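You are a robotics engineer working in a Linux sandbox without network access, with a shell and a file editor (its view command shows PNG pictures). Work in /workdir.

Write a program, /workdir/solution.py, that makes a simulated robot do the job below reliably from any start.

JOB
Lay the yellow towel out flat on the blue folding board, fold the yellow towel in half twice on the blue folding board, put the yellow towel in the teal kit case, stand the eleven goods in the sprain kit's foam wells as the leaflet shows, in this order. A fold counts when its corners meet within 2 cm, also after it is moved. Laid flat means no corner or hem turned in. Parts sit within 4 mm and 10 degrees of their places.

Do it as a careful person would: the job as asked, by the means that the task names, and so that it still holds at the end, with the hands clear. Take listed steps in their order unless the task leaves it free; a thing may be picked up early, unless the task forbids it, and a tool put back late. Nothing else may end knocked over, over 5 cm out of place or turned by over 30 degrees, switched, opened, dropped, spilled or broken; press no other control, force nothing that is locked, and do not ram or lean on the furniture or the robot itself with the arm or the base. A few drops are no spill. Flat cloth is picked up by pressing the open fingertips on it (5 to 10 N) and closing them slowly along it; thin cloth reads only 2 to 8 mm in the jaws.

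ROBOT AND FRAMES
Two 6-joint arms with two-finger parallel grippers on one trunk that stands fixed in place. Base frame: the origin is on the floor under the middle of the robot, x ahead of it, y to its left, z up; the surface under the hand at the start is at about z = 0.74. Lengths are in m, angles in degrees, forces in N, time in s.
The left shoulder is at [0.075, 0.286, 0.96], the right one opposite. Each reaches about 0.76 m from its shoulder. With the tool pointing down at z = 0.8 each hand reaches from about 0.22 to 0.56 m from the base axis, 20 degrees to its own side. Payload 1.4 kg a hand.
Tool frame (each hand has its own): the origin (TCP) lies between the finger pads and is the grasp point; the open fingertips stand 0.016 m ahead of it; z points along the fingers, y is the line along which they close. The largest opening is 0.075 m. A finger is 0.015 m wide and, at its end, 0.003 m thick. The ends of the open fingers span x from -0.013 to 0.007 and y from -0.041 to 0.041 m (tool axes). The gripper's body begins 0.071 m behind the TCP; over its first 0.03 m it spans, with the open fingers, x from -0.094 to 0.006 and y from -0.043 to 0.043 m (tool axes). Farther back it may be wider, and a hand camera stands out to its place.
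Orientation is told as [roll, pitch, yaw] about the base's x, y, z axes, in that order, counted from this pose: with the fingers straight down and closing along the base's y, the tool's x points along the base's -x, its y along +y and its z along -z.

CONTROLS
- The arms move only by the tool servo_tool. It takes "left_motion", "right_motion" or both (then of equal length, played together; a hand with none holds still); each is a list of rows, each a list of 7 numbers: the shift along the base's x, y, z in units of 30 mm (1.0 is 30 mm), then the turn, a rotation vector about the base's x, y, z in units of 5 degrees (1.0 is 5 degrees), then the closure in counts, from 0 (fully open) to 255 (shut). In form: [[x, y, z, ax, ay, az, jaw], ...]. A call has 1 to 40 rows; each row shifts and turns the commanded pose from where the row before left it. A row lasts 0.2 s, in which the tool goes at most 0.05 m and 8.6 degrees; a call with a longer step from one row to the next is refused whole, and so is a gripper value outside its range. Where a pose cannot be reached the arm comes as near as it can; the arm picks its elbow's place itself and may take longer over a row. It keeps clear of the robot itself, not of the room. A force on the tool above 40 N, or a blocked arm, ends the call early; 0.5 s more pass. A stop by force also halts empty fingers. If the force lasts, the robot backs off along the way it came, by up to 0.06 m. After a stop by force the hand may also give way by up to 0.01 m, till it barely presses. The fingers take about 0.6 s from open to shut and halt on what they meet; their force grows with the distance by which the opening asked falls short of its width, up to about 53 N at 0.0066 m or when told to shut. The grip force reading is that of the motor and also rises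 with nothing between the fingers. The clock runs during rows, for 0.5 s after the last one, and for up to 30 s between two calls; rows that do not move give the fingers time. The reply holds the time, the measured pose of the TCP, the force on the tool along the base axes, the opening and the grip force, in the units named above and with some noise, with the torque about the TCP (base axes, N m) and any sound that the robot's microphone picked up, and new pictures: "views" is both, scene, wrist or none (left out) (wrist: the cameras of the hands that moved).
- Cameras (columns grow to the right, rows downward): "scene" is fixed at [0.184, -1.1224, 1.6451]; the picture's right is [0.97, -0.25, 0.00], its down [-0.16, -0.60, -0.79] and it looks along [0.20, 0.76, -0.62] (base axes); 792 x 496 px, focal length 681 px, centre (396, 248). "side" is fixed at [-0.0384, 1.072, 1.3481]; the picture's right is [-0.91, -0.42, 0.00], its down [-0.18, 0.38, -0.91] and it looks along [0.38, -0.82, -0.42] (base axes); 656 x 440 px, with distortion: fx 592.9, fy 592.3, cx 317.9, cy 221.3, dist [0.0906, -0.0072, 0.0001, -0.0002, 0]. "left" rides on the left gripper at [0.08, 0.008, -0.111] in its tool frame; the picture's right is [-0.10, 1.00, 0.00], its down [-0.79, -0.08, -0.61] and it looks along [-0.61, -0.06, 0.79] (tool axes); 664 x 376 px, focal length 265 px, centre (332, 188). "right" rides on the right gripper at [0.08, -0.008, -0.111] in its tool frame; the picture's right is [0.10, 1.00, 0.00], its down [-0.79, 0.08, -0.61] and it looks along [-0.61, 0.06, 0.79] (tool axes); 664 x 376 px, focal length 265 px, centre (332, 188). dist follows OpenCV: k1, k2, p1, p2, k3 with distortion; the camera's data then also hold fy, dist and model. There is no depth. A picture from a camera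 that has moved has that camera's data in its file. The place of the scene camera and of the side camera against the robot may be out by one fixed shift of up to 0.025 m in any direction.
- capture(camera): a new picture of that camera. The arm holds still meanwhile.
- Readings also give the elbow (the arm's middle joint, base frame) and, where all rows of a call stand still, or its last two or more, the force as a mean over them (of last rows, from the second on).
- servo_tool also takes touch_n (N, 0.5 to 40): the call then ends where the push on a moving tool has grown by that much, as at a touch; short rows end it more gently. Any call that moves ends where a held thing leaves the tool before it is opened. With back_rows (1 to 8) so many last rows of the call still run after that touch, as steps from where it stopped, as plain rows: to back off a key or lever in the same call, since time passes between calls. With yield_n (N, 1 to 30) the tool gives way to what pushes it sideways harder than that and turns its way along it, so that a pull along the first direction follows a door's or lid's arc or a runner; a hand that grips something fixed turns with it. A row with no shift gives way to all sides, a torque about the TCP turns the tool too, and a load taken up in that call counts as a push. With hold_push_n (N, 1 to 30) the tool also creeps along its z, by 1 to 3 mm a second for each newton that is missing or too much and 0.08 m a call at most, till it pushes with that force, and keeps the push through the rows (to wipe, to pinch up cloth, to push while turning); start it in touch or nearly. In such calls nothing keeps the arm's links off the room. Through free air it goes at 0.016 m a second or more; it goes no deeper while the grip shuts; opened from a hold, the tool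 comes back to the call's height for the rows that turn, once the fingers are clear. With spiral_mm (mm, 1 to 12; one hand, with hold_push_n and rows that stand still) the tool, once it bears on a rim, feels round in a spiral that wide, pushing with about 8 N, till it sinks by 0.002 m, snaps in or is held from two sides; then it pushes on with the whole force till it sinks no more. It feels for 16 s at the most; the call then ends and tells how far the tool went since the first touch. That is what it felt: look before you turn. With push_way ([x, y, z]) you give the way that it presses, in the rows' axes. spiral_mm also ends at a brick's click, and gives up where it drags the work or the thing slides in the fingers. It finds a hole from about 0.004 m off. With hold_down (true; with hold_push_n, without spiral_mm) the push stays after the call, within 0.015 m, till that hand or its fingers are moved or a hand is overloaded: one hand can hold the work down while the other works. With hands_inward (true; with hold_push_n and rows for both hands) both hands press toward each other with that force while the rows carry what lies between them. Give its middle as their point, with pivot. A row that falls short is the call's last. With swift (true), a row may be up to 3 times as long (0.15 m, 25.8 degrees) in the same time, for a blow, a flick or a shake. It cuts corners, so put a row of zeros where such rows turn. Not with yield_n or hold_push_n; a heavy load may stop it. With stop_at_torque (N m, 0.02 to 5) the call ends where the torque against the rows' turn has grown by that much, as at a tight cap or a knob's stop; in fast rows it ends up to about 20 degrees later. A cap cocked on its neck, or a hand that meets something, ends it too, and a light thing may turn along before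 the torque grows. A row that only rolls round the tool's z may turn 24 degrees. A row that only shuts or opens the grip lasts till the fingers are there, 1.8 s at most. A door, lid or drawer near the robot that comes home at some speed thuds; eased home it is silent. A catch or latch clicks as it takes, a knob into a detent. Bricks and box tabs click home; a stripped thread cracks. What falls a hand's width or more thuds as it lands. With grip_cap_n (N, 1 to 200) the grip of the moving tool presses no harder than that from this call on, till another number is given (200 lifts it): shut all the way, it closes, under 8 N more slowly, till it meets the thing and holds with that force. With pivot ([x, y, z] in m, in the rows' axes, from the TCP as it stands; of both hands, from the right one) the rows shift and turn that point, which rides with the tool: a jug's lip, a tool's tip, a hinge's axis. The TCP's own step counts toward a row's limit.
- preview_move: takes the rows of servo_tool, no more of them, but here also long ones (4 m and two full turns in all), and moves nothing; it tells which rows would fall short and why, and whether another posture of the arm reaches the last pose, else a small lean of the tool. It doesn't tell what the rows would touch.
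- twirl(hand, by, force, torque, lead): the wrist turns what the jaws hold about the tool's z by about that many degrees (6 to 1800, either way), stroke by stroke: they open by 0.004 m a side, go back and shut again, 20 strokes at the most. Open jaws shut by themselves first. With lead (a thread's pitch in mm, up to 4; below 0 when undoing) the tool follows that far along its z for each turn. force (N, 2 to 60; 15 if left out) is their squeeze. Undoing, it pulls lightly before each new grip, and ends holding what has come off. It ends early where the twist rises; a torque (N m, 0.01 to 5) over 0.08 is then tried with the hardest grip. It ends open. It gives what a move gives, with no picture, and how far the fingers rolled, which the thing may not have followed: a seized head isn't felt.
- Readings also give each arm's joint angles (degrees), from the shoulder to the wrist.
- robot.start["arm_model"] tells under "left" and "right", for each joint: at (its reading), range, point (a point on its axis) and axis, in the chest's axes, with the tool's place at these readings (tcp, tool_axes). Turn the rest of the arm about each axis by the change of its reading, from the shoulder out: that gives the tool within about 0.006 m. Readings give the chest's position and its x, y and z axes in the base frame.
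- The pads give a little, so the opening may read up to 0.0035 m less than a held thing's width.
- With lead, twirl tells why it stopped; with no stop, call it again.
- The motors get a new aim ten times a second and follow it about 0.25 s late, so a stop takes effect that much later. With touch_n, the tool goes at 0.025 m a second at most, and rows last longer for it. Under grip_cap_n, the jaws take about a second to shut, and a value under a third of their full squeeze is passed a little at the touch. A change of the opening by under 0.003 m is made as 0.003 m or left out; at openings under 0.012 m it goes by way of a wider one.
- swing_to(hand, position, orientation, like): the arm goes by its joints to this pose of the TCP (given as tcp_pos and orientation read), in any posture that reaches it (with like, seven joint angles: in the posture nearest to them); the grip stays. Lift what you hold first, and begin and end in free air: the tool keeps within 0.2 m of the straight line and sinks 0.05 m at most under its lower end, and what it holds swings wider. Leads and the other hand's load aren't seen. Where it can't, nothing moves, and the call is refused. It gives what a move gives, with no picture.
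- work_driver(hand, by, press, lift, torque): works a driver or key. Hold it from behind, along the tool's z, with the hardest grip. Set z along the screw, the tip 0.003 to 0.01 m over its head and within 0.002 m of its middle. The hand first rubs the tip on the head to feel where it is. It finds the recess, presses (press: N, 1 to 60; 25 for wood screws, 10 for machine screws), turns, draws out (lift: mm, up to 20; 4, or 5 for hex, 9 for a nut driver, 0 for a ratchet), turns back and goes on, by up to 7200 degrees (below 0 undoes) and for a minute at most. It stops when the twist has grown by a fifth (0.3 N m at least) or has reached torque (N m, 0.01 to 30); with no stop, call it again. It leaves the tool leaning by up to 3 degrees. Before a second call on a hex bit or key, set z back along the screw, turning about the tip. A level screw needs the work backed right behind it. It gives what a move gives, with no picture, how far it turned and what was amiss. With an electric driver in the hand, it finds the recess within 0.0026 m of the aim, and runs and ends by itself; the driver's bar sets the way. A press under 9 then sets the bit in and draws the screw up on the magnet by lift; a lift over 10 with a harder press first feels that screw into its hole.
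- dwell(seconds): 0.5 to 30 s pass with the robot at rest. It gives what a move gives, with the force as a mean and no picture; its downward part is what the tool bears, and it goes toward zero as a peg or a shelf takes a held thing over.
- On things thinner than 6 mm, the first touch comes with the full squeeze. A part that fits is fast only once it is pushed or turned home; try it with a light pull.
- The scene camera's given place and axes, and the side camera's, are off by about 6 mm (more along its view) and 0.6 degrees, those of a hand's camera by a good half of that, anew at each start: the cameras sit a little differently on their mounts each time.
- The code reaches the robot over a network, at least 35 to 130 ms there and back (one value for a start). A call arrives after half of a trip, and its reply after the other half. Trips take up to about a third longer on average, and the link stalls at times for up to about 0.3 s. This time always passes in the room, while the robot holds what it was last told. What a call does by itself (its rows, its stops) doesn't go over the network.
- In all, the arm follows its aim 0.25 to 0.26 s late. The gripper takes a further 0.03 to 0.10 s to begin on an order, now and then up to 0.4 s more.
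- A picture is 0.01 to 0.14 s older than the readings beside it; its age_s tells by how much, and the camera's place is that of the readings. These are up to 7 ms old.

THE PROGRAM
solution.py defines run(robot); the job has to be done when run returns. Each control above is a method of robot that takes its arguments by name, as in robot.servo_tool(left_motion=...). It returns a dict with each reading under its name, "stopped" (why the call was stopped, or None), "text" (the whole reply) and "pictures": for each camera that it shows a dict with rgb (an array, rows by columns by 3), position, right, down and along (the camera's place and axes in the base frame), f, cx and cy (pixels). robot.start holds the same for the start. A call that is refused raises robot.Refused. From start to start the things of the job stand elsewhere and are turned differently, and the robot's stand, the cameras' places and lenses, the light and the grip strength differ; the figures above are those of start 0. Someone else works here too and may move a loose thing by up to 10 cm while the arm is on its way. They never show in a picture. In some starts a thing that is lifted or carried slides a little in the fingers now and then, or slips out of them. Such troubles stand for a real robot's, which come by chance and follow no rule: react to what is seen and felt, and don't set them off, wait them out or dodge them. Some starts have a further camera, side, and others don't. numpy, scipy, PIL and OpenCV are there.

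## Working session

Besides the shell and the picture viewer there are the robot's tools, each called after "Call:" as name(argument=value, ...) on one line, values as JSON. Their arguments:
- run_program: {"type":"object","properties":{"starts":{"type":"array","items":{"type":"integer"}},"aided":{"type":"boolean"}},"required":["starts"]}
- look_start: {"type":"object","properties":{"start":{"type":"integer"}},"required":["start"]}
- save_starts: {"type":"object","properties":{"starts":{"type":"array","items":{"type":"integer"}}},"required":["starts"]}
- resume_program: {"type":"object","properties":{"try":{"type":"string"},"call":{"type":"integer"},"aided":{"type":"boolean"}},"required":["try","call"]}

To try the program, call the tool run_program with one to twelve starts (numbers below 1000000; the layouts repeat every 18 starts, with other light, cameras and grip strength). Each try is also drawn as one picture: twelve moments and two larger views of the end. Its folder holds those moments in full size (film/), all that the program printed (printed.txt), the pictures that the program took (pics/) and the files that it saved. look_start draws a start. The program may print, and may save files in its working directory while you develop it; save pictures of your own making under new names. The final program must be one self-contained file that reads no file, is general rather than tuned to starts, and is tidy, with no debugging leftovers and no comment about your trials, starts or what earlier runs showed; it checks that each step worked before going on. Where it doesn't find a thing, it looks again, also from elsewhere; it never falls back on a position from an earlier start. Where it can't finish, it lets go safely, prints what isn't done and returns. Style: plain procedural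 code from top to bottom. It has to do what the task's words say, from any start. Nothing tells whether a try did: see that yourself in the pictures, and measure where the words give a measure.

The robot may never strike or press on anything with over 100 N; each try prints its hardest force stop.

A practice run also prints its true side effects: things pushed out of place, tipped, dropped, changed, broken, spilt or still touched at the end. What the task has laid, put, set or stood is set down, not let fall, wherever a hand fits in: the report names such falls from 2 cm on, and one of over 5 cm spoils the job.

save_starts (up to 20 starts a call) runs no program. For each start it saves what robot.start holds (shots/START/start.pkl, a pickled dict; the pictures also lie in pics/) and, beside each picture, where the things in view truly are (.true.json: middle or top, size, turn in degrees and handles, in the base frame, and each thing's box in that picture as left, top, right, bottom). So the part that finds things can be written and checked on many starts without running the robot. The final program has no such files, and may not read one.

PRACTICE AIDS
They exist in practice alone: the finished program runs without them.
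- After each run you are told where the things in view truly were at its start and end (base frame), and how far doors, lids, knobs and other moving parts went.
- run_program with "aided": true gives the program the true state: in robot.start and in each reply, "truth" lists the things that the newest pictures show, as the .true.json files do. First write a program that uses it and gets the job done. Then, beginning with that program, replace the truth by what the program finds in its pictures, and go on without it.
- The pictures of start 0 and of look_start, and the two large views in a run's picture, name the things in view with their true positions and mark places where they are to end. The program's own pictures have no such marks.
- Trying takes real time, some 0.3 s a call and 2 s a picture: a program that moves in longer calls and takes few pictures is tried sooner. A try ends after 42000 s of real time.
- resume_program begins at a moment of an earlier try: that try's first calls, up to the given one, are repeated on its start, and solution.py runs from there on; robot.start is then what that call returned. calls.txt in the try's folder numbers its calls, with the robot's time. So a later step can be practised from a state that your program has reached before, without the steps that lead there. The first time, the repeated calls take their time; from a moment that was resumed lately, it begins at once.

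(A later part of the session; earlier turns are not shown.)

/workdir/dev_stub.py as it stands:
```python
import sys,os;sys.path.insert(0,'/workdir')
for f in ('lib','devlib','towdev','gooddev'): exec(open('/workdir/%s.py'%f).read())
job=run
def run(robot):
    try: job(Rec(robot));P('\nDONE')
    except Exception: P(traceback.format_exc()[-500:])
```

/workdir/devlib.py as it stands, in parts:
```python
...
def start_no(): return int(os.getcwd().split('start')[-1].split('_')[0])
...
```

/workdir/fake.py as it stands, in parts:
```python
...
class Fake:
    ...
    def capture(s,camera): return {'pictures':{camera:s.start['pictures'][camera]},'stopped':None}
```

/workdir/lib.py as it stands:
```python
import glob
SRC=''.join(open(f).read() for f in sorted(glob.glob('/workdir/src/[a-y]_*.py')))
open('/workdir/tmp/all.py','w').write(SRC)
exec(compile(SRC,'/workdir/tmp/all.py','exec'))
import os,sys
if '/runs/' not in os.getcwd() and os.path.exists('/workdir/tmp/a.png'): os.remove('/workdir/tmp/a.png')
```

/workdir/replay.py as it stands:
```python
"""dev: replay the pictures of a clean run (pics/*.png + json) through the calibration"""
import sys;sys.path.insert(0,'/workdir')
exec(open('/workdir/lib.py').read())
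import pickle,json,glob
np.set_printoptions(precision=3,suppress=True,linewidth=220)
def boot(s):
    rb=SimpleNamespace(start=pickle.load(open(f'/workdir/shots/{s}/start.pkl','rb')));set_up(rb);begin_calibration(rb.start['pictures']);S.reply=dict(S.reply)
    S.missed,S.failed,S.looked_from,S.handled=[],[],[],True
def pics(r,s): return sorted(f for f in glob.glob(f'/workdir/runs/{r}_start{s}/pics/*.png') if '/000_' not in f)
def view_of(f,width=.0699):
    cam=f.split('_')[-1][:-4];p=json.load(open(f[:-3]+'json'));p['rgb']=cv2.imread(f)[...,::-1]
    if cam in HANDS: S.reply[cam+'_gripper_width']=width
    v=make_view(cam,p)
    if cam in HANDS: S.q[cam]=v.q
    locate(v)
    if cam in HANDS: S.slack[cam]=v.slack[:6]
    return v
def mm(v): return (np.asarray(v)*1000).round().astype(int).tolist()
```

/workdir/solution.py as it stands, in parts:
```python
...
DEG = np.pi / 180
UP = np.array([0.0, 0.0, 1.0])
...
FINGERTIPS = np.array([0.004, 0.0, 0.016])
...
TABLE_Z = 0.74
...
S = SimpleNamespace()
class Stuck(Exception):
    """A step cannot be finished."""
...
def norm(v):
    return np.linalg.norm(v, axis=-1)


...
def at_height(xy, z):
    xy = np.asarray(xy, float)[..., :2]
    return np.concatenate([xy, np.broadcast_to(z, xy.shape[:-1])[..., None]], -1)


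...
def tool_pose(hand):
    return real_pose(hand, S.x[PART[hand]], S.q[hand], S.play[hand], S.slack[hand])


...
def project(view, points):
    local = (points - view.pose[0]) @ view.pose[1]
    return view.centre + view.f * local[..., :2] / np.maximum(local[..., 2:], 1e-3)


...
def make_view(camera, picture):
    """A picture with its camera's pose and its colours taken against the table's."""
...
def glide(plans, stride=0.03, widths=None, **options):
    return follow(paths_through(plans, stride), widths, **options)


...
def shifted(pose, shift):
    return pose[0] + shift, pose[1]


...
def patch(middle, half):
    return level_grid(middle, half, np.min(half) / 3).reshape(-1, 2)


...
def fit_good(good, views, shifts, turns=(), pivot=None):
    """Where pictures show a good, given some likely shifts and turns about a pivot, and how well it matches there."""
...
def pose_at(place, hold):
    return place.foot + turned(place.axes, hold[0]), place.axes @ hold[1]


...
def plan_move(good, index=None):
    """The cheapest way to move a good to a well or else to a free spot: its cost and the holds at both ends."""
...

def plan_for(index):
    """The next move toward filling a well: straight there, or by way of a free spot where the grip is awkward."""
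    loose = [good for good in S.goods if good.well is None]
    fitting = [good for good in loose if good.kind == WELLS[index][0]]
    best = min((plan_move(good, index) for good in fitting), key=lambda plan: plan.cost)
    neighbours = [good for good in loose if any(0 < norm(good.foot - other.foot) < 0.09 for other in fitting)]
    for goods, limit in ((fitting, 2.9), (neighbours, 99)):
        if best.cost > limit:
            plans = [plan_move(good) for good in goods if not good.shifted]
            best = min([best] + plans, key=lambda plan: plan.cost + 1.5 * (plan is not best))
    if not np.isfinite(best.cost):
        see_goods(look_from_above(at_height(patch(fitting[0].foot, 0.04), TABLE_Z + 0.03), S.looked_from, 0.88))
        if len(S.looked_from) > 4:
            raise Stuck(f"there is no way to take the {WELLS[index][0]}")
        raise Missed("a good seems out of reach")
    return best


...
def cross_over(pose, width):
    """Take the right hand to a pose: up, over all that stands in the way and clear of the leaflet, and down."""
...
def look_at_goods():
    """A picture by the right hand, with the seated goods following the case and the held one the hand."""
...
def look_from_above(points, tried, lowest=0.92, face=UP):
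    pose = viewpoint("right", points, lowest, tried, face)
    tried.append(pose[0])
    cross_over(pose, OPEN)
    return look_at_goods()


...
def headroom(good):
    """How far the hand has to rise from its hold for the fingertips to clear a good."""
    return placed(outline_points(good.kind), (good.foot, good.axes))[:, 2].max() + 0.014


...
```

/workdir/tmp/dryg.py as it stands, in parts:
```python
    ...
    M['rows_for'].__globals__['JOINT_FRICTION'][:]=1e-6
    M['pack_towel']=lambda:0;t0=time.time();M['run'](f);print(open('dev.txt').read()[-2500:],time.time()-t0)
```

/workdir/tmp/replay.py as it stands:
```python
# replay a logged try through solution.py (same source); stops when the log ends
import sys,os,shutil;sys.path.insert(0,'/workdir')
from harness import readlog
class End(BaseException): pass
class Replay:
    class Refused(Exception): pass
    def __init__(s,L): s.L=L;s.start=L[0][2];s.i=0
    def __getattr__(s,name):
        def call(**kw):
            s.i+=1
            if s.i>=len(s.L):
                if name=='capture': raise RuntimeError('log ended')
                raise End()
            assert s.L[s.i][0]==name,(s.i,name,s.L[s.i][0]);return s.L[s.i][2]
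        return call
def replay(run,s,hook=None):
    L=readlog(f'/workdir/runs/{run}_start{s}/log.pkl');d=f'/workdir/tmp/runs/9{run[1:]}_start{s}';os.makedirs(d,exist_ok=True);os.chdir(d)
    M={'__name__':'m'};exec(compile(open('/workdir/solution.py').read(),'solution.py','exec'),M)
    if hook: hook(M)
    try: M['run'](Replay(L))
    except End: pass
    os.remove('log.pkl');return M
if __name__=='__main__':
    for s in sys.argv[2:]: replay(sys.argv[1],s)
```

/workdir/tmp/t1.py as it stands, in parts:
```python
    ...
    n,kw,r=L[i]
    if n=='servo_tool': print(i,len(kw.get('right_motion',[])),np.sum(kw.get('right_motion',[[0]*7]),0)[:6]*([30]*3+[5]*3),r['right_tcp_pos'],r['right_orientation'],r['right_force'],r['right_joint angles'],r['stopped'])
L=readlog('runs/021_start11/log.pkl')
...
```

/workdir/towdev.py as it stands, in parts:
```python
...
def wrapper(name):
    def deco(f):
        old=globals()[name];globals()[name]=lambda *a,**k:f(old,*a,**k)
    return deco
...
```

```bash
cd /workdir; cp solution.py solution_031.py; cat > exp32.py <<'E'
# goods only, layout 13: hover tests at the far box, with and without the vial beside the camera
EXP=SimpleNamespace(clear=(start_no()//18)%2,done=False,n=0)
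DEVG.limit=50*60
@wrapper('pack_towel')
def _(old): pass
def far_vial(): return [t for t in S.robot.truth if t['name'].endswith('vial') and norm(np.array(t['centre'][:2])-[.63,-.32])<.05]
def peek(tag):
    v=make_view('scene',S.robot.capture(camera='scene')['pictures']['scene']);EXP.n+=1
    uv=project(v,np.array([.66,-.35,.80]));im=cv2.resize(cv2.getRectSubPix(v.rgb,(150,150),tuple(uv.tolist())),(450,450),interpolation=cv2.INTER_CUBIC).clip(0,255).astype(np.uint8)[...,::-1].copy()
    cv2.putText(im,'%d %s'%(start_no(),tag),(3,14),0,.5,(0,0,255));cv2.imwrite('p%02d.png'%EXP.n,im)
    W('vial',[(mm(t['centre']),t['tilt']) for t in far_vial()])
def hover_log(box,pose,tag):
    view=look_at_goods();s=fit_good(box,[view],np.diag([.007,.007,.006]),[.15*UP]);now=tool_pose('right')
    W('\n  ',tag,'#%d'%S.robot.n,'off',mm(now[0]-pose[0]),'tilt %.0f/%.0f'%(np.arccos(-now[1][2,2])/DEG,np.arccos(-pose[1][2,2])/DEG),'cam',mm(view.pose[0]),'box',mm(s.foot),'m%.2f'%s.match,'F',S.reply['right_force'],'play',S.play['right'].astype(int).tolist());peek(tag)
@wrapper('plan_for')
def _(old,index):
    if index==6:
        box=[g for g in S.goods if g.kind=='box'][0]
        if box.shifted: raise Stuck('experiment over')
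        near=[g for g in S.goods if g.kind=='vial' and norm(g.foot[:2]-[.64,-.323])<.04 and not g.shifted]
        if EXP.clear and near:
            p=plan_move(near[0]);DEVG.good=p.good;W('\nCLEAR c%.1f'%p.cost)
            if np.isfinite(p.cost): return p
        if not EXP.done:
            EXP.done=True
            for k in range(3):
                p=plan_move(box)
                if not np.isfinite(p.cost): W('\nINF',mm(box.foot));break
                pose=pose_at(box,p.take);pose=shifted(pose,(headroom(box)-(pose[0]+pose[1]@FINGERTIPS)[2])*UP+[0,(0,.004,-.004)[k],0])
                W('\nHOVER c%.1f'%p.cost);cross_over(pose,.052);hover_log(box,pose,'a%d'%k)
                if k!=1:
                    glide({'right':[shifted(pose,.03*UP)]},.01);hover_log(box,shifted(pose,.03*UP),'up%d'%k)
                    glide({'right':[pose]},.008);hover_log(box,pose,'dn%d'%k)
                look_from_above(at_height(patch(box.foot,.04),TABLE_Z+.03),[],.88);peek('back%d'%k)
    return old(index)
E
sed "s/'gooddev')/'gooddev','exp32')/" dev_stub.py > solution.py; cat tmp/dryg.py | cut -c1-220 | head -40; timeout 550 python3 tmp/dryg.py 13 2>&1 | cut -c1-260 | tail -22
```

```text
import sys,os,numpy as np,cv2,time;sys.path.insert(0,'/workdir')
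import fake,dev
from types import SimpleNamespace
for s in map(int,sys.argv[1:]):
    os.makedirs(f'/workdir/tmp/runs/000_start{s}',exist_ok=True);os.chdir(f'/workdir/tmp/runs/000_start{s}')
    M={'__name__':'m'};exec(compile(open('/workdir/solution.py').read(),'solution.py','exec'),M);S=M['S'];M['give_under']=lambda h,p:np.zeros(3)
    f=fake.Fake(s);T=f.start['truth']=dev.truth(s);rng=np.random.default_rng(s)
    M['locate']=lambda v:setattr(v,'located',1) or setattr(v,'case_seen',rng.random()<.9)
    G=[SimpleNamespace(kind=k,foot=np.array(t['centre'])-M['GOODS'][k][1]/2*M['UP'],axes=M['rot_z']((t['yaw']+90)*M['DEG']),well=None,shifted=False,match=.8,distance=.2) for t in T for k in [t['name'].split()[-1]] if k i
    real=M['see_goods']
    def see(view,fallen=()):
        keep=[SimpleNamespace(**vars(g)) for g in S.goods];old=S.goods;S.goods=keep
        if rng.random()<.1: real(view,fallen)
        S.goods=old+[g for g in G if not any(g is h for h in old) and rng.random()<.7]
    M['see_goods']=see
    fg=M['fit_good']
    def fit(good,views,*a):
        if rng.random()<.1: fg(good,views,*a)
        return SimpleNamespace(kind=good.kind,foot=good.foot+rng.normal(size=3)*.001,axes=good.axes,shown=.9,explained=100+rng.normal()*3,match=.8 if rng.random()<.8 else .1)
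    M['fit_good']=fit
    tk=M['take']
    def take(p): fake.THICK[0]=float(M['width_of'](p.good.kind,p.take));tk(p)
    M['take']=take
    M['rows_for'].__globals__['JOINT_FRICTION'][:]=1e-6
    M['pack_towel']=lambda:0;t0=time.time();M['run'](f);print(open('dev.txt').read()[-2500:],time.time()-t0)
Not done: standing the goods in their wells (experiment over).

0ban t-32 c1.0 g5 #11 see [3,2,0]0/0 w42 |11NOFIT ? |10 ? in =>  ok  ? t40 r0 
1ban t-29 c0.9 g9 #26 see [3,2,0]0/0 w42 |11 ? |11 ? in =>  ok  ? t64 r0 
2jar t-22 c0.5 g13 #41 see [3,2,0]0/0 w39 |11 ? |11 ? in =>  ok  ? t88 r0 
3can t-27 c0.7 g17 #56 see [3,2,0]0/0 w35 |11 ? |11 ? in =>  ok  ? t111 r0 
4rol t-25 c0.7 g21 #71 see [3,2,0]0/0 w42 |11 ? |11 ? in =>  ok  ? t132 r0 
5rol t-19 c0.6 g25 #86 see [3,2,0]0/0 w42 |11 ? |11 ? in =>  ok +1 ? t160 r0 
HOVER c2.6 
   a0 #106 off [-1,0,0] tilt 60/60 cam [171,-486,1075] box [774,-392,741] m0.80 F [-0.3, -0.4, 0.5] play [1, 1, 1, -1, -1, 1] vial [('[640,-323,766]', 0)] 
   up0 #109 off [1,0,0] tilt 60/60 cam [172,-487,1074] box [774,-392,739] m0.80 F [-0.3, -0.4, 0.5] play [1, -1, -1, 1, -1, 1] vial [('[640,-323,766]', 0)] 
   dn0 #112 off [-1,0,0] tilt 60/60 cam [171,-486,1075] box [773,-392,738] m0.80 F [-0.3, -0.4, 0.5] play [1, 1, 1, -1, -1, 1] vial [('[640,-323,766]', 0)] vial [('[640,-323,766]', 0)] 
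HOVER c2.6 
   a1 #118 off [0,-1,0] tilt 60/60 cam [172,-487,1075] box [772,-394,739] m0.80 F [-0.3, -0.4, 0.5] play [1, 1, -1, 1, -1, 1] vial [('[640,-323,766]', 0)] vial [('[640,-323,766]', 0)] 
HOVER c2.6 
   a2 #124 off [-1,-1,-1] tilt 60/60 cam [171,-486,1075] box [771,-393,738] m0.80 F [-0.3, -0.4, 0.5] play [1, 1, 1, -1, -1, 1] vial [('[640,-323,766]', 0)] 
   up2 #127 off [1,0,0] tilt 60/60 cam [172,-487,1074] box [773,-392,738] m0.80 F [-0.3, -0.4, 0.5] play [1, -1, -1, 1, -1, 1] vial [('[640,-323,766]', 0)] 
   dn2 #130 off [-1,0,0] tilt 60/60 cam [171,-486,1075] box [774,-391,737] m0.10 F [-0.3, -0.4, 0.5] play [1, 1, 1, -1, -1, 1] vial [('[640,-323,766]', 0)] vial [('[640,-323,766]', 0)] 
6box* t-59 c2.5 g40 #134 see [3,2,0]0/0 w40 |11 ? 
DONE
 10.283092737197876
```

```bash
cd /workdir; sed -i 's#clear=(start_no()//18)%2#clear=(start_no()//18+1)%2#' exp32.py
```

```text
(no output)
```

Call:
run_program(starts=[103,409,427,445,463,481,499,517], aided=true)

```text
start 103: the program ran to its end; ended at 547 s after 274 calls; force stops 0; side effects: none; picture: runs/033_start103/film.png
truly, at the start (base frame, m): yellow towel middle [0.4, 0.268, 0.766], its own corners [[0.416, 0.35, 0.749], [0.349, 0.249, 0.748], [0.385, 0.146, 0.749], [0.476, 0.313, 0.75]], 37% lying open; blue folding board top [0.455, 0.25, 0.746], turned -90.0 degrees; teal kit case top [0.381, -0.102, 0.744], turned -87.0 degrees; teal kit case middle [0.443, -0.098, 0.752], turned -87.0 degrees; beige crepe bandage middle [0.428, -0.355, 0.765], turned 169.0 degrees; beige crepe bandage middle [0.336, -0.297, 0.765], turned -94.0 degrees; blue spray can middle [0.56, -0.351, 0.785], turned -151.0 degrees; green balm jar middle [0.295, -0.361, 0.76], turned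 -105.0 degrees; white strapping roll middle [0.42, -0.268, 0.752], turned -110.0 degrees; white strapping roll middle [0.518, -0.463, 0.752], turned -44.0 degrees; red plaster box middle [0.773, -0.393, 0.767], turned -15.0 degrees; pink saline vial middle [0.548, -0.252, 0.766], turned -74.0 degrees; pink saline vial middle [0.411, -0.426, 0.766], turned 146.0 degrees; pink saline vial middle [0.64, -0.323, 0.766], turned 37.0 degrees; pink saline vial middle [0.476, -0.298, 0.766], turned -127.0 degrees
truly, at the end (base frame, m): yellow towel middle [0.4, 0.268, 0.766], its own corners [[0.416, 0.35, 0.749], [0.349, 0.249, 0.748], [0.385, 0.146, 0.749], [0.476, 0.313, 0.75]], 37% lying open; blue folding board top [0.455, 0.25, 0.746], turned -90.0 degrees; teal kit case top [0.381, -0.102, 0.744], turned -87.0 degrees; teal kit case middle [0.443, -0.099, 0.752], turned -87.0 degrees; beige crepe bandage middle [0.576, -0.066, 0.769], turned 171.0 degrees; beige crepe bandage middle [0.573, -0.012, 0.769], turned -93.0 degrees; blue spray can middle [0.58, -0.119, 0.789], turned -144.0 degrees; green balm jar middle [0.582, -0.171, 0.764], turned -147.0 degrees; white strapping roll middle [0.515, -0.067, 0.756], turned -107.0 degrees; white strapping roll middle [0.514, -0.015, 0.756], turned -38.0 degrees; red plaster box middle [0.519, -0.111, 0.771], turned -87.0 degrees; pink saline vial middle [0.54, -0.182, 0.77], turned -71.0 degrees; pink saline vial middle [0.508, -0.153, 0.77], turned 149.0 degrees; pink saline vial middle [0.51, -0.184, 0.77], turned 139.0 degrees; pink saline vial middle [0.538, -0.15, 0.77], turned -123.0 degrees
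   call 106 stopped: stopped in row 40 (right hand): the arm was blocked; the commanded pose is now the measured one
   call 155 stopped: stopped in row 34 (right hand): the arm was blocked; the commanded pose is now the measured one

start 409: the program ran to its end; ended at 334 s after 166 calls; force stops 0; side effects: none; picture: runs/033_start409/film.png
truly, at the start (base frame, m): yellow towel middle [0.4, 0.268, 0.766], its own corners [[0.416, 0.35, 0.749], [0.349, 0.249, 0.748], [0.385, 0.146, 0.749], [0.476, 0.313, 0.75]], 37% lying open; blue folding board top [0.455, 0.25, 0.746], turned -90.0 degrees; teal kit case top [0.381, -0.102, 0.744], turned -87.0 degrees; teal kit case middle [0.443, -0.098, 0.752], turned -87.0 degrees; beige crepe bandage middle [0.428, -0.355, 0.765], turned 169.0 degrees; beige crepe bandage middle [0.336, -0.297, 0.765], turned -94.0 degrees; blue spray can middle [0.56, -0.351, 0.785], turned -151.0 degrees; green balm jar middle [0.295, -0.361, 0.76], turned -105.0 degrees; white strapping roll middle [0.42, -0.268, 0.752], turned -110.0 degrees; white strapping roll middle [0.518, -0.463, 0.752], turned -44.0 degrees; red plaster box middle [0.773, -0.393, 0.767], turned -15.0 degrees; pink saline vial middle [0.548, -0.252, 0.766], turned -74.0 degrees; pink saline vial middle [0.411, -0.426, 0.766], turned 146.0 degrees; pink saline vial middle [0.64, -0.323, 0.766], turned 37.0 degrees; pink saline vial middle [0.476, -0.298, 0.766], turned -127.0 degrees
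truly, at the end (base frame, m): yellow towel middle [0.4, 0.268, 0.766], its own corners [[0.416, 0.35, 0.749], [0.349, 0.249, 0.748], [0.385, 0.146, 0.749], [0.476, 0.313, 0.75]], 37% lying open; blue folding board top [0.455, 0.25, 0.746], turned -90.0 degrees; teal kit case top [0.381, -0.102, 0.744], turned -87.0 degrees; teal kit case middle [0.443, -0.098, 0.752], turned -87.0 degrees; beige crepe bandage middle [0.573, -0.011, 0.769], turned 169.0 degrees; beige crepe bandage middle [0.576, -0.065, 0.769], turned -92.0 degrees; blue spray can middle [0.58, -0.118, 0.789], turned -145.0 degrees; green balm jar middle [0.582, -0.171, 0.764], turned -139.0 degrees; white strapping roll middle [0.515, -0.067, 0.756], turned -109.0 degrees; white strapping roll middle [0.513, -0.015, 0.756], turned -36.0 degrees; red plaster box middle [0.368, -0.38, 0.767], turned 52.0 degrees; pink saline vial middle [0.548, -0.252, 0.766], turned -74.0 degrees; pink saline vial middle [0.411, -0.426, 0.766], turned 146.0 degrees; pink saline vial middle [0.389, -0.347, 0.766], turned 113.0 degrees; pink saline vial middle [0.476, -0.298, 0.766], turned -127.0 degrees
Not done: standing the goods in their wells (experiment over).

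start 427: the program ran to its end; ended at 557 s after 266 calls; force stops 0; side effects: none; picture: runs/033_start427/film.png
truly, at the start (base frame, m): yellow towel middle [0.4, 0.268, 0.766], its own corners [[0.416, 0.35, 0.749], [0.349, 0.249, 0.748], [0.385, 0.146, 0.749], [0.476, 0.313, 0.75]], 37% lying open; blue folding board top [0.455, 0.25, 0.746], turned -90.0 degrees; teal kit case top [0.381, -0.102, 0.744], turned -87.0 degrees; teal kit case middle [0.443, -0.098, 0.752], turned -87.0 degrees; beige crepe bandage middle [0.428, -0.355, 0.765], turned 169.0 degrees; beige crepe bandage middle [0.336, -0.297, 0.765], turned -94.0 degrees; blue spray can middle [0.56, -0.351, 0.785], turned -151.0 degrees; green balm jar middle [0.295, -0.361, 0.76], turned -105.0 degrees; white strapping roll middle [0.42, -0.268, 0.752], turned -110.0 degrees; white strapping roll middle [0.518, -0.463, 0.752], turned -44.0 degrees; red plaster box middle [0.773, -0.393, 0.767], turned -15.0 degrees; pink saline vial middle [0.548, -0.252, 0.766], turned -74.0 degrees; pink saline vial middle [0.411, -0.426, 0.766], turned 146.0 degrees; pink saline vial middle [0.64, -0.323, 0.766], turned 37.0 degrees; pink saline vial middle [0.476, -0.298, 0.766], turned -127.0 degrees
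truly, at the end (base frame, m): yellow towel middle [0.4, 0.268, 0.766], its own corners [[0.416, 0.35, 0.749], [0.349, 0.249, 0.748], [0.385, 0.146, 0.749], [0.476, 0.313, 0.75]], 37% lying open; blue folding board top [0.455, 0.25, 0.746], turned -90.0 degrees; teal kit case top [0.381, -0.102, 0.744], turned -87.0 degrees; teal kit case middle [0.443, -0.098, 0.752], turned -87.0 degrees; beige crepe bandage middle [0.576, -0.065, 0.769], turned 171.0 degrees; beige crepe bandage middle [0.573, -0.011, 0.769], turned -89.0 degrees; blue spray can middle [0.58, -0.119, 0.789], turned -148.0 degrees; green balm jar middle [0.583, -0.171, 0.764], turned -140.0 degrees; white strapping roll middle [0.513, -0.013, 0.756], turned -110.0 degrees; white strapping roll middle [0.518, -0.069, 0.756], turned -34.0 degrees; red plaster box middle [0.519, -0.111, 0.771], turned -87.0 degrees; pink saline vial middle [0.507, -0.153, 0.77], turned -56.0 degrees; pink saline vial middle [0.539, -0.182, 0.77], turned 149.0 degrees; pink saline vial middle [0.508, -0.184, 0.77], turned 49.0 degrees; pink saline vial middle [0.538, -0.151, 0.77], turned -122.0 degrees
   call 145 stopped: stopped in row 36 (right hand): the arm was blocked; the commanded pose is now the measured one

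start 445: the program ran to its end; ended at 319 s after 167 calls; force stops 0; side effects: none; picture: runs/033_start445/film.png
truly, at the start (base frame, m): yellow towel middle [0.4, 0.268, 0.766], its own corners [[0.416, 0.35, 0.749], [0.349, 0.249, 0.748], [0.385, 0.146, 0.749], [0.476, 0.313, 0.75]], 37% lying open; blue folding board top [0.455, 0.25, 0.746], turned -90.0 degrees; teal kit case top [0.381, -0.102, 0.744], turned -87.0 degrees; teal kit case middle [0.443, -0.098, 0.752], turned -87.0 degrees; beige crepe bandage middle [0.428, -0.355, 0.765], turned 169.0 degrees; beige crepe bandage middle [0.336, -0.297, 0.765], turned -94.0 degrees; blue spray can middle [0.56, -0.351, 0.785], turned -151.0 degrees; green balm jar middle [0.295, -0.361, 0.76], turned -105.0 degrees; white strapping roll middle [0.42, -0.268, 0.752], turned -110.0 degrees; white strapping roll middle [0.518, -0.463, 0.752], turned -44.0 degrees; red plaster box middle [0.773, -0.393, 0.767], turned -15.0 degrees; pink saline vial middle [0.548, -0.252, 0.766], turned -74.0 degrees; pink saline vial middle [0.411, -0.426, 0.766], turned 146.0 degrees; pink saline vial middle [0.64, -0.323, 0.766], turned 37.0 degrees; pink saline vial middle [0.476, -0.298, 0.766], turned -127.0 degrees
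truly, at the end (base frame, m): yellow towel middle [0.4, 0.268, 0.766], its own corners [[0.416, 0.35, 0.749], [0.349, 0.249, 0.748], [0.385, 0.146, 0.749], [0.476, 0.313, 0.75]], 37% lying open; blue folding board top [0.455, 0.25, 0.746], turned -90.0 degrees; teal kit case top [0.381, -0.102, 0.744], turned -87.0 degrees; teal kit case middle [0.443, -0.098, 0.752], turned -87.0 degrees; beige crepe bandage middle [0.573, -0.011, 0.769], turned 168.0 degrees; beige crepe bandage middle [0.576, -0.064, 0.769], turned -89.0 degrees; blue spray can middle [0.58, -0.118, 0.789], turned -148.0 degrees; green balm jar middle [0.582, -0.171, 0.764], turned -147.0 degrees; white strapping roll middle [0.517, -0.066, 0.756], turned -109.0 degrees; white strapping roll middle [0.513, -0.014, 0.756], turned -36.0 degrees; red plaster box middle [0.369, -0.379, 0.767], turned 25.0 degrees; pink saline vial middle [0.548, -0.252, 0.766], turned -74.0 degrees; pink saline vial middle [0.411, -0.426, 0.766], turned 146.0 degrees; pink saline vial middle [0.391, -0.346, 0.766], turned 112.0 degrees; pink saline vial middle [0.476, -0.298, 0.766], turned -127.0 degrees
Not done: standing the goods in their wells (experiment over).

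start 463: the program ran to its end; ended at 483 s after 244 calls; force stops 0; side effects: none; picture: runs/033_start463/film.png
truly, at the start (base frame, m): yellow towel middle [0.4, 0.268, 0.766], its own corners [[0.416, 0.35, 0.749], [0.349, 0.249, 0.748], [0.385, 0.146, 0.749], [0.476, 0.313, 0.75]], 37% lying open; blue folding board top [0.455, 0.25, 0.746], turned -90.0 degrees; teal kit case top [0.381, -0.102, 0.744], turned -87.0 degrees; teal kit case middle [0.443, -0.098, 0.752], turned -87.0 degrees; beige crepe bandage middle [0.428, -0.355, 0.765], turned 169.0 degrees; beige crepe bandage middle [0.336, -0.297, 0.765], turned -94.0 degrees; blue spray can middle [0.56, -0.351, 0.785], turned -151.0 degrees; green balm jar middle [0.295, -0.361, 0.76], turned -105.0 degrees; white strapping roll middle [0.42, -0.268, 0.752], turned -110.0 degrees; white strapping roll middle [0.518, -0.463, 0.752], turned -44.0 degrees; red plaster box middle [0.773, -0.393, 0.767], turned -15.0 degrees; pink saline vial middle [0.548, -0.252, 0.766], turned -74.0 degrees; pink saline vial middle [0.411, -0.426, 0.766], turned 146.0 degrees; pink saline vial middle [0.64, -0.323, 0.766], turned 37.0 degrees; pink saline vial middle [0.476, -0.298, 0.766], turned -127.0 degrees
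truly, at the end (base frame, m): yellow towel middle [0.4, 0.268, 0.766], its own corners [[0.416, 0.35, 0.749], [0.349, 0.249, 0.748], [0.385, 0.146, 0.749], [0.476, 0.313, 0.75]], 37% lying open; blue folding board top [0.455, 0.25, 0.746], turned -90.0 degrees; teal kit case top [0.381, -0.102, 0.744], turned -87.0 degrees; teal kit case middle [0.443, -0.098, 0.752], turned -87.0 degrees; beige crepe bandage middle [0.576, -0.064, 0.769], turned 170.0 degrees; beige crepe bandage middle [0.572, -0.012, 0.769], turned -92.0 degrees; blue spray can middle [0.58, -0.119, 0.789], turned -147.0 degrees; green balm jar middle [0.581, -0.171, 0.764], turned -124.0 degrees; white strapping roll middle [0.513, -0.014, 0.756], turned -110.0 degrees; white strapping roll middle [0.516, -0.068, 0.756], turned -30.0 degrees; red plaster box middle [0.519, -0.111, 0.771], turned 93.0 degrees; pink saline vial middle [0.538, -0.15, 0.77], turned -69.0 degrees; pink saline vial middle [0.539, -0.182, 0.77], turned 149.0 degrees; pink saline vial middle [0.509, -0.184, 0.77], turned 49.0 degrees; pink saline vial middle [0.507, -0.153, 0.77], turned -122.0 degrees
   call 140 stopped: stopped in row 32 (right hand): the arm was blocked; the commanded pose is now the measured one

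start 481: the program ran to its end; ended at 562 s after 283 calls; force stops 0; side effects: none; picture: runs/033_start481/film.png
truly, at the start (base frame, m): yellow towel middle [0.4, 0.268, 0.766], its own corners [[0.416, 0.35, 0.749], [0.349, 0.249, 0.748], [0.385, 0.146, 0.749], [0.476, 0.313, 0.75]], 37% lying open; blue folding board top [0.455, 0.25, 0.746], turned -90.0 degrees; teal kit case top [0.381, -0.102, 0.744], turned -87.0 degrees; teal kit case middle [0.443, -0.098, 0.752], turned -87.0 degrees; beige crepe bandage middle [0.428, -0.355, 0.765], turned 169.0 degrees; beige crepe bandage middle [0.336, -0.297, 0.765], turned -94.0 degrees; blue spray can middle [0.56, -0.351, 0.785], turned -151.0 degrees; green balm jar middle [0.295, -0.361, 0.76], turned -105.0 degrees; white strapping roll middle [0.42, -0.268, 0.752], turned -110.0 degrees; white strapping roll middle [0.518, -0.463, 0.752], turned -44.0 degrees; red plaster box middle [0.773, -0.393, 0.767], turned -15.0 degrees; pink saline vial middle [0.548, -0.252, 0.766], turned -74.0 degrees; pink saline vial middle [0.411, -0.426, 0.766], turned 146.0 degrees; pink saline vial middle [0.64, -0.323, 0.766], turned 37.0 degrees; pink saline vial middle [0.476, -0.298, 0.766], turned -127.0 degrees
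truly, at the end (base frame, m): yellow towel middle [0.4, 0.268, 0.766], its own corners [[0.416, 0.35, 0.749], [0.349, 0.249, 0.748], [0.385, 0.146, 0.749], [0.476, 0.313, 0.75]], 37% lying open; blue folding board top [0.455, 0.25, 0.746], turned -90.0 degrees; teal kit case top [0.381, -0.102, 0.744], turned -87.0 degrees; teal kit case middle [0.443, -0.099, 0.752], turned -87.0 degrees; beige crepe bandage middle [0.573, -0.011, 0.769], turned 170.0 degrees; beige crepe bandage middle [0.575, -0.065, 0.769], turned -92.0 degrees; blue spray can middle [0.58, -0.119, 0.789], turned -147.0 degrees; green balm jar middle [0.583, -0.171, 0.764], turned -140.0 degrees; white strapping roll middle [0.516, -0.067, 0.756], turned -109.0 degrees; white strapping roll middle [0.515, -0.017, 0.756], turned -29.0 degrees; red plaster box middle [0.519, -0.112, 0.771], turned -87.0 degrees; pink saline vial middle [0.537, -0.15, 0.77], turned -69.0 degrees; pink saline vial middle [0.54, -0.182, 0.77], turned 151.0 degrees; pink saline vial middle [0.509, -0.184, 0.77], turned -99.0 degrees; pink saline vial middle [0.508, -0.153, 0.77], turned -123.0 degrees

start 499: the program ran to its end; ended at 570 s after 278 calls; force stops 0; side effects: none; picture: runs/033_start499/film.png
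truly, at the start (base frame, m): yellow towel middle [0.4, 0.268, 0.766], its own corners [[0.416, 0.35, 0.749], [0.349, 0.249, 0.748], [0.385, 0.146, 0.749], [0.476, 0.313, 0.75]], 37% lying open; blue folding board top [0.455, 0.25, 0.746], turned -90.0 degrees; teal kit case top [0.381, -0.102, 0.744], turned -87.0 degrees; teal kit case middle [0.443, -0.098, 0.752], turned -87.0 degrees; beige crepe bandage middle [0.428, -0.355, 0.765], turned 169.0 degrees; beige crepe bandage middle [0.336, -0.297, 0.765], turned -94.0 degrees; blue spray can middle [0.56, -0.351, 0.785], turned -151.0 degrees; green balm jar middle [0.295, -0.361, 0.76], turned -105.0 degrees; white strapping roll middle [0.42, -0.268, 0.752], turned -110.0 degrees; white strapping roll middle [0.518, -0.463, 0.752], turned -44.0 degrees; red plaster box middle [0.773, -0.393, 0.767], turned -15.0 degrees; pink saline vial middle [0.548, -0.252, 0.766], turned -74.0 degrees; pink saline vial middle [0.411, -0.426, 0.766], turned 146.0 degrees; pink saline vial middle [0.64, -0.323, 0.766], turned 37.0 degrees; pink saline vial middle [0.476, -0.298, 0.766], turned -127.0 degrees
truly, at the end (base frame, m): yellow towel middle [0.4, 0.268, 0.766], its own corners [[0.416, 0.35, 0.749], [0.349, 0.249, 0.748], [0.385, 0.146, 0.749], [0.476, 0.313, 0.75]], 37% lying open; blue folding board top [0.455, 0.25, 0.746], turned -90.0 degrees; teal kit case top [0.38, -0.102, 0.744], turned -87.0 degrees; teal kit case middle [0.443, -0.098, 0.752], turned -87.0 degrees; beige crepe bandage middle [0.573, -0.011, 0.769], turned 171.0 degrees; beige crepe bandage middle [0.577, -0.064, 0.769], turned -93.0 degrees; blue spray can middle [0.579, -0.118, 0.789], turned -148.0 degrees; green balm jar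 middle [0.582, -0.171, 0.764], turned -140.0 degrees; white strapping roll middle [0.513, -0.013, 0.756], turned -109.0 degrees; white strapping roll middle [0.518, -0.067, 0.756], turned 79.0 degrees; red plaster box middle [0.519, -0.111, 0.771], turned -87.0 degrees; pink saline vial middle [0.539, -0.182, 0.77], turned -71.0 degrees; pink saline vial middle [0.509, -0.183, 0.77], turned -97.0 degrees; pink saline vial middle [0.507, -0.152, 0.77], turned 40.0 degrees; pink saline vial middle [0.538, -0.151, 0.77], turned -124.0 degrees
   call 118 stopped: stopped in row 33 (right hand): the arm was blocked; the commanded pose is now the measured one
   call 187 stopped: stopped in row 19 (right hand): the held thing left the tool; the commanded pose is now the measured one
   call 198 stopped: stopped in row 6 (right hand): the held thing left the tool; the commanded pose is now the measured one

start 517: the program ran to its end; ended at 552 s after 275 calls; force stops 0; side effects: none; picture: runs/033_start517/film.png
truly, at the start (base frame, m): yellow towel middle [0.4, 0.268, 0.766], its own corners [[0.416, 0.35, 0.749], [0.349, 0.249, 0.748], [0.385, 0.146, 0.749], [0.476, 0.313, 0.75]], 37% lying open; blue folding board top [0.455, 0.25, 0.746], turned -90.0 degrees; teal kit case top [0.381, -0.102, 0.744], turned -87.0 degrees; teal kit case middle [0.443, -0.098, 0.752], turned -87.0 degrees; beige crepe bandage middle [0.428, -0.355, 0.765], turned 169.0 degrees; beige crepe bandage middle [0.336, -0.297, 0.765], turned -94.0 degrees; blue spray can middle [0.56, -0.351, 0.785], turned -151.0 degrees; green balm jar middle [0.295, -0.361, 0.76], turned -105.0 degrees; white strapping roll middle [0.42, -0.268, 0.752], turned -110.0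 degrees; white strapping roll middle [0.518, -0.463, 0.752], turned -44.0 degrees; red plaster box middle [0.773, -0.393, 0.767], turned -15.0 degrees; pink saline vial middle [0.548, -0.252, 0.766], turned -74.0 degrees; pink saline vial middle [0.411, -0.426, 0.766], turned 146.0 degrees; pink saline vial middle [0.64, -0.323, 0.766], turned 37.0 degrees; pink saline vial middle [0.476, -0.298, 0.766], turned -127.0 degrees
truly, at the end (base frame, m): yellow towel middle [0.4, 0.268, 0.766], its own corners [[0.416, 0.35, 0.749], [0.349, 0.249, 0.748], [0.385, 0.146, 0.749], [0.476, 0.313, 0.75]], 37% lying open; blue folding board top [0.455, 0.25, 0.746], turned -90.0 degrees; teal kit case top [0.381, -0.102, 0.744], turned -87.0 degrees; teal kit case middle [0.443, -0.098, 0.752], turned -87.0 degrees; beige crepe bandage middle [0.576, -0.064, 0.769], turned 169.0 degrees; beige crepe bandage middle [0.573, -0.011, 0.769], turned -89.0 degrees; blue spray can middle [0.58, -0.119, 0.789], turned -147.0 degrees; green balm jar middle [0.583, -0.171, 0.764], turned -140.0 degrees; white strapping roll middle [0.515, -0.067, 0.756], turned -111.0 degrees; white strapping roll middle [0.514, -0.015, 0.756], turned -42.0 degrees; red plaster box middle [0.521, -0.111, 0.771], turned 93.0 degrees; pink saline vial middle [0.538, -0.151, 0.77], turned -70.0 degrees; pink saline vial middle [0.539, -0.182, 0.77], turned 150.0 degrees; pink saline vial middle [0.509, -0.184, 0.77], turned -86.0 degrees; pink saline vial middle [0.508, -0.153, 0.77], turned -123.0 degrees
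```

```bash
cd /workdir; for s in 103 409 427 445; do echo "== $s"; sed -n '/HOVER\|CLEAR/,/^7via/p' runs/033_start$s/dev.txt | sed "s/ F \[/ F[/; s/vial \[('\[640,-323,766\]', 0\(.0\)\?)\]/./g; s/vial \[\]/-/g; s/, /,/g" | cut -c1-420; done
```

```text
== 103
HOVER c5.1 {#106 40 (right hand): the arm was blocked; the commanded pos} 
   a0 #108 off [-9,0,-23] tilt 62/65 cam [619,-363,774] box [777,-397,738] m0.64 F[-10.3,0.0,3.0] play [1,1,1,-1,-1,1] . 
   up0 #111 off [10,-1,32] tilt 68/65 cam [643,-363,850] box [772,-395,740] m0.00 F[5.9,-1.6,-1.1] play [1,-1,-1,1,-1,1] . 
   dn0 #114 off [-7,1,-30] tilt 62/65 cam [622,-361,767] box [779,-397,738] m0.66 F[-11.0,1.0,2.6] play [1,1,1,-1,-1,1] . vial [('[620,-321,748]',90)] 
HOVER c5.0 
   a1 #120 off [6,-3,20] tilt 68/65 cam [638,-362,806] box [767,-395,729] m0.73 F[-4.4,0.2,1.7] play [1,1,-1,1,-1,1] vial [('[620,-321,748]',90)] vial [('[620,-321,748]',90)] 
HOVER c5.0 
   a2 #126 off [0,-4,7] tilt 66/65 cam [630,-369,796] box [771,-396,737] m0.62 F[1.5,-1.1,1.9] play [1,1,-1,-1,-1,1] vial [('[620,-321,748]',90)] 
   up2 #129 off [-3,-2,-5] tilt 65/65 cam [627,-368,815] box [772,-396,738] m0.78 F[7.2,-1.1,-3.1] play [1,-1,-1,1,-1,-1] vial [('[620,-321,748]',90)] 
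   dn2 #132 off [-1,-1,4] tilt 65/65 cam [629,-367,794] box [774,-397,737] m0.65 F[-2.9,-0.8,2.1] play [1,1,-1,-1,-1,-1] vial [('[620,-321,748]',90)] vial [('[620,-321,748]',90)] 
6box* t-65 c5.0 g38 #136 MISSED(there is no room for the fingers) 
6box* t-67 c8.7 g39 #138 MISSED(the fingers did not close on the good) NEW41 box [764,-403] [-5,-2,0]0/0 m0.68 GONE41 vial [638,-325] [22,-2,18]0/90 NEW42 vial [638,-327] [-5,-1,0]90/90 m0.67 
6box* t-62 c4.5 g43 #154 {#155 34 (right hand): the arm was blocked; the commanded pos} NEW43 box [842,-437] ? m0.52 GONE43 box [764,-403] [-5,-2,0]0/0 MISSED(a good is not where it was) NEW44 box [767,-399] [-2,1,0]0/0 m0.70 MISSED(a good seems out of reach) 
6box* t-65 c5.1 g45 #159 see [2,0,0]0/0 w39 |00 [1,1,-3]1/2 GONE48 vial [638,-327] [-5,-1,0]90/90 NEW49 vial [637,-328] [-6,-2,0]90/90 m0.71 
6box t-22 c0.8 g50 #177 see [1,0,0]0/0 w21 |11 [1,0,-1]11/12 |11 [0,1,0]1/2 in =>  ok +1 [1,0,0]0/0 t400 r8 
7via t-25 c0.5 g55 #194 see [1,1,0]0/0 w15 |11 [0,1,0]15/18 |11 [-1,1,-1]3/4 in =>  ok  [-1,1,0]0/0 t430 r9 
== 409
CLEAR c0.5 see [-3,2,0]0/0 w15 |10 [-2,-2,-1]0/1 
HOVER c5.2 
   a0 #116 off [2,-3,2] tilt 65/65 cam [635,-355,792] box [776,-394,737] m0.65 F[1.4,-0.1,1.8] play [1,1,-1,-1,-1,1] - 
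   up0 #119 off [2,-2,-6] tilt 65/65 cam [636,-355,814] box [776,-394,739] m0.77 F[6.0,-1.1,-2.1] play [1,-1,1,1,-1,1] - 
   dn0 #122 off [5,-2,22] tilt 67/65 cam [640,-355,808] box [774,-393,738] m0.83 F[-2.5,1.1,1.7] play [1,1,1,-1,-1,1] - - 
HOVER c5.2 
   a1 #128 off [-2,-2,2] tilt 65/65 cam [632,-351,793] box [775,-393,737] m0.66 F[-2.1,-0.4,1.7] play [1,1,-1,-1,-1,1] - - 
HOVER c5.2 
   a2 #134 off [-4,-3,10] tilt 66/65 cam [630,-359,799] box [772,-393,737] m0.62 F[-3.5,0.7,2.3] play [1,1,-1,-1,-1,1] - 
   up2 #137 off [-15,1,-37] tilt 61/65 cam [617,-356,793] box [776,-393,737] m0.66 F[-8.2,0.9,1.5] play [1,1,-1,1,-1,-1] - 
   dn2 #140 off [-8,0,-10] tilt 63/65 cam [624,-357,784] box [777,-393,737] m0.66 F[-7.2,-0.1,2.5] play [1,1,-1,-1,-1,-1] - - 
6box* t-65 c5.2 g41 #144 MISSED(there is no room for the fingers) 
6box* t-67 c7.0 g43 #148 see [1,1,0]0/0 w39 |00 [-2,-3,-1]1/3 
DONE
== 427
HOVER c6.3 
   a0 #108 off [6,-1,11] tilt 69/68 cam [640,-358,790] box [774,-395,737] m0.56 F[-0.8,0.0,2.3] play [1,1,-1,-1,-1,1] . 
   up0 #111 off [4,0,-1] tilt 68/68 cam [636,-358,809] box [774,-394,739] m0.81 F[6.6,-1.3,-2.9] play [1,-1,1,1,-1,-1] . 
   dn0 #114 off [4,0,16] tilt 69/68 cam [638,-358,794] box [772,-394,738] m0.59 F[1.0,0.6,2.6] play [1,1,1,-1,-1,-1] . . 
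HOVER c6.5 
   a1 #120 off [1,-3,11] tilt 68/68 cam [634,-356,791] box [772,-395,737] m0.58 F[-2.8,-0.7,1.2] play [1,1,-1,-1,-1,1] . . 
HOVER c6.6 
   a2 #126 off [-3,-4,13] tilt 69/68 cam [631,-364,792] box [771,-395,737] m0.57 F[-6.1,-0.4,1.3] play [1,1,-1,-1,-1,1] . 
   up2 #129 off [-5,-3,-20] tilt 67/68 cam [626,-363,793] box [774,-395,737] m0.65 F[-6.8,1.3,0.7] play [1,1,-1,1,-1,-1] . 
   dn2 #132 off [-1,-2,6] tilt 67/68 cam [631,-363,789] box [775,-395,737] m0.65 F[-10.6,0.8,2.4] play [1,1,-1,-1,-1,-1] . . 
6box* t-67 c6.8 g39 #136 NEW39 box [821,-434] ? m0.81 GONE39 box [773,-394] [0,0,0]0/0 MISSED(a good is not where it was) NEW40 box [766,-396] [-7,-2,0]0/0 m0.66 MISSED(a good seems out of reach) 
6box* t-65 c4.4 g41 #140 NEW41 box [808,-427] ? m0.80 GONE41 box [766,-396] [-7,-2,0]0/0 MISSED(a good is not where it was) NEW42 box [773,-394] [0,0,0]0/0 m0.63 MISSED(a good seems out of reach) 
6box* t-65 c4.9 g43 #144 {#145 36 (right hand): the arm was blocked; the commanded pos} {#150 [('the arm is stretched','0.045')]} {#151 [('the arm is stretched','0.01')]} MISSED(the fingers did not close on the good) NEW45 box [770,-394] [-2,0,0]0/0 m0.64 MISSED(a good seems out of reach) 
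6box* t-65 c5.6 g46 #158 GONE46 box [770,-394] [-2,0,0]0/0 MISSED(a good is not where it was) NEW47 box [762,-396] [-10,-2,0]0/0 m0.63 MISSED(a good seems out of reach) 
6box* t-62 c4.3 g48 #162 see [-9,0,0]0/0 w39 |00NOFIT [-12,10,0]0/1 
6box t-22 c0.8 g51 #175 see [1,-1,0]0/0 w21 |11 [0,0,-1]12/12 |11 [0,1,-1]1/1 in =>  ok +1 [1,0,0]0/0 t421 r9 
7via t-25 c0.5 g56 #192 MISSED(the fingers did not close on the good) NEW57 vial [549,-251] [1,1,0]0/0 m0.49 
== 445
CLEAR c0.5 see [-2,1,0]0/0 w15 |10 [-2,-2,0]1/1 
HOVER c5.4 
   a0 #124 off [0,0,-2] tilt 64/65 cam [629,-366,787] box [775,-399,737] m0.65 F[-0.1,-0.6,2.4] play [1,1,-1,-1,-1,1] - 
   up0 #127 off [3,-1,0] tilt 66/65 cam [632,-366,815] box [777,-401,743] m0.69 F[3.9,0.3,-2.0] play [1,-1,-1,1,1,1] - 
   dn0 #130 off [3,-2,13] tilt 66/65 cam [634,-367,797] box [773,-402,738] m0.60 F[-4.4,0.2,2.9] play [1,1,1,-1,1,1] - - 
HOVER c5.4 
   a1 #136 off [7,-2,25] tilt 68/65 cam [639,-364,807] box [767,-399,730] m0.74 F[-5.1,0.0,2.2] play [1,1,-1,1,-1,1] - - 
HOVER c5.3 
   a2 #142 off [-5,-3,0] tilt 65/65 cam [625,-371,788] box [772,-399,737] m0.64 F[1.4,-0.8,1.9] play [1,1,-1,-1,-1,1] - 
   up2 #145 off [-14,0,-38] tilt 61/65 cam [615,-369,788] box [775,-399,738] m0.64 F[-8.7,0.0,0.3] play [1,1,-1,1,-1,-1] - 
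   dn2 #148 off [-7,0,-9] tilt 63/65 cam [622,-370,783] box [776,-398,737] m0.64 F[-11.4,0.9,2.8] play [1,1,-1,-1,-1,-1] - - 
6box* t-65 c5.3 g41 #152 see [0,0,0]0/0 w39 |00 [-2,-2,-2]2/2 
DONE
```

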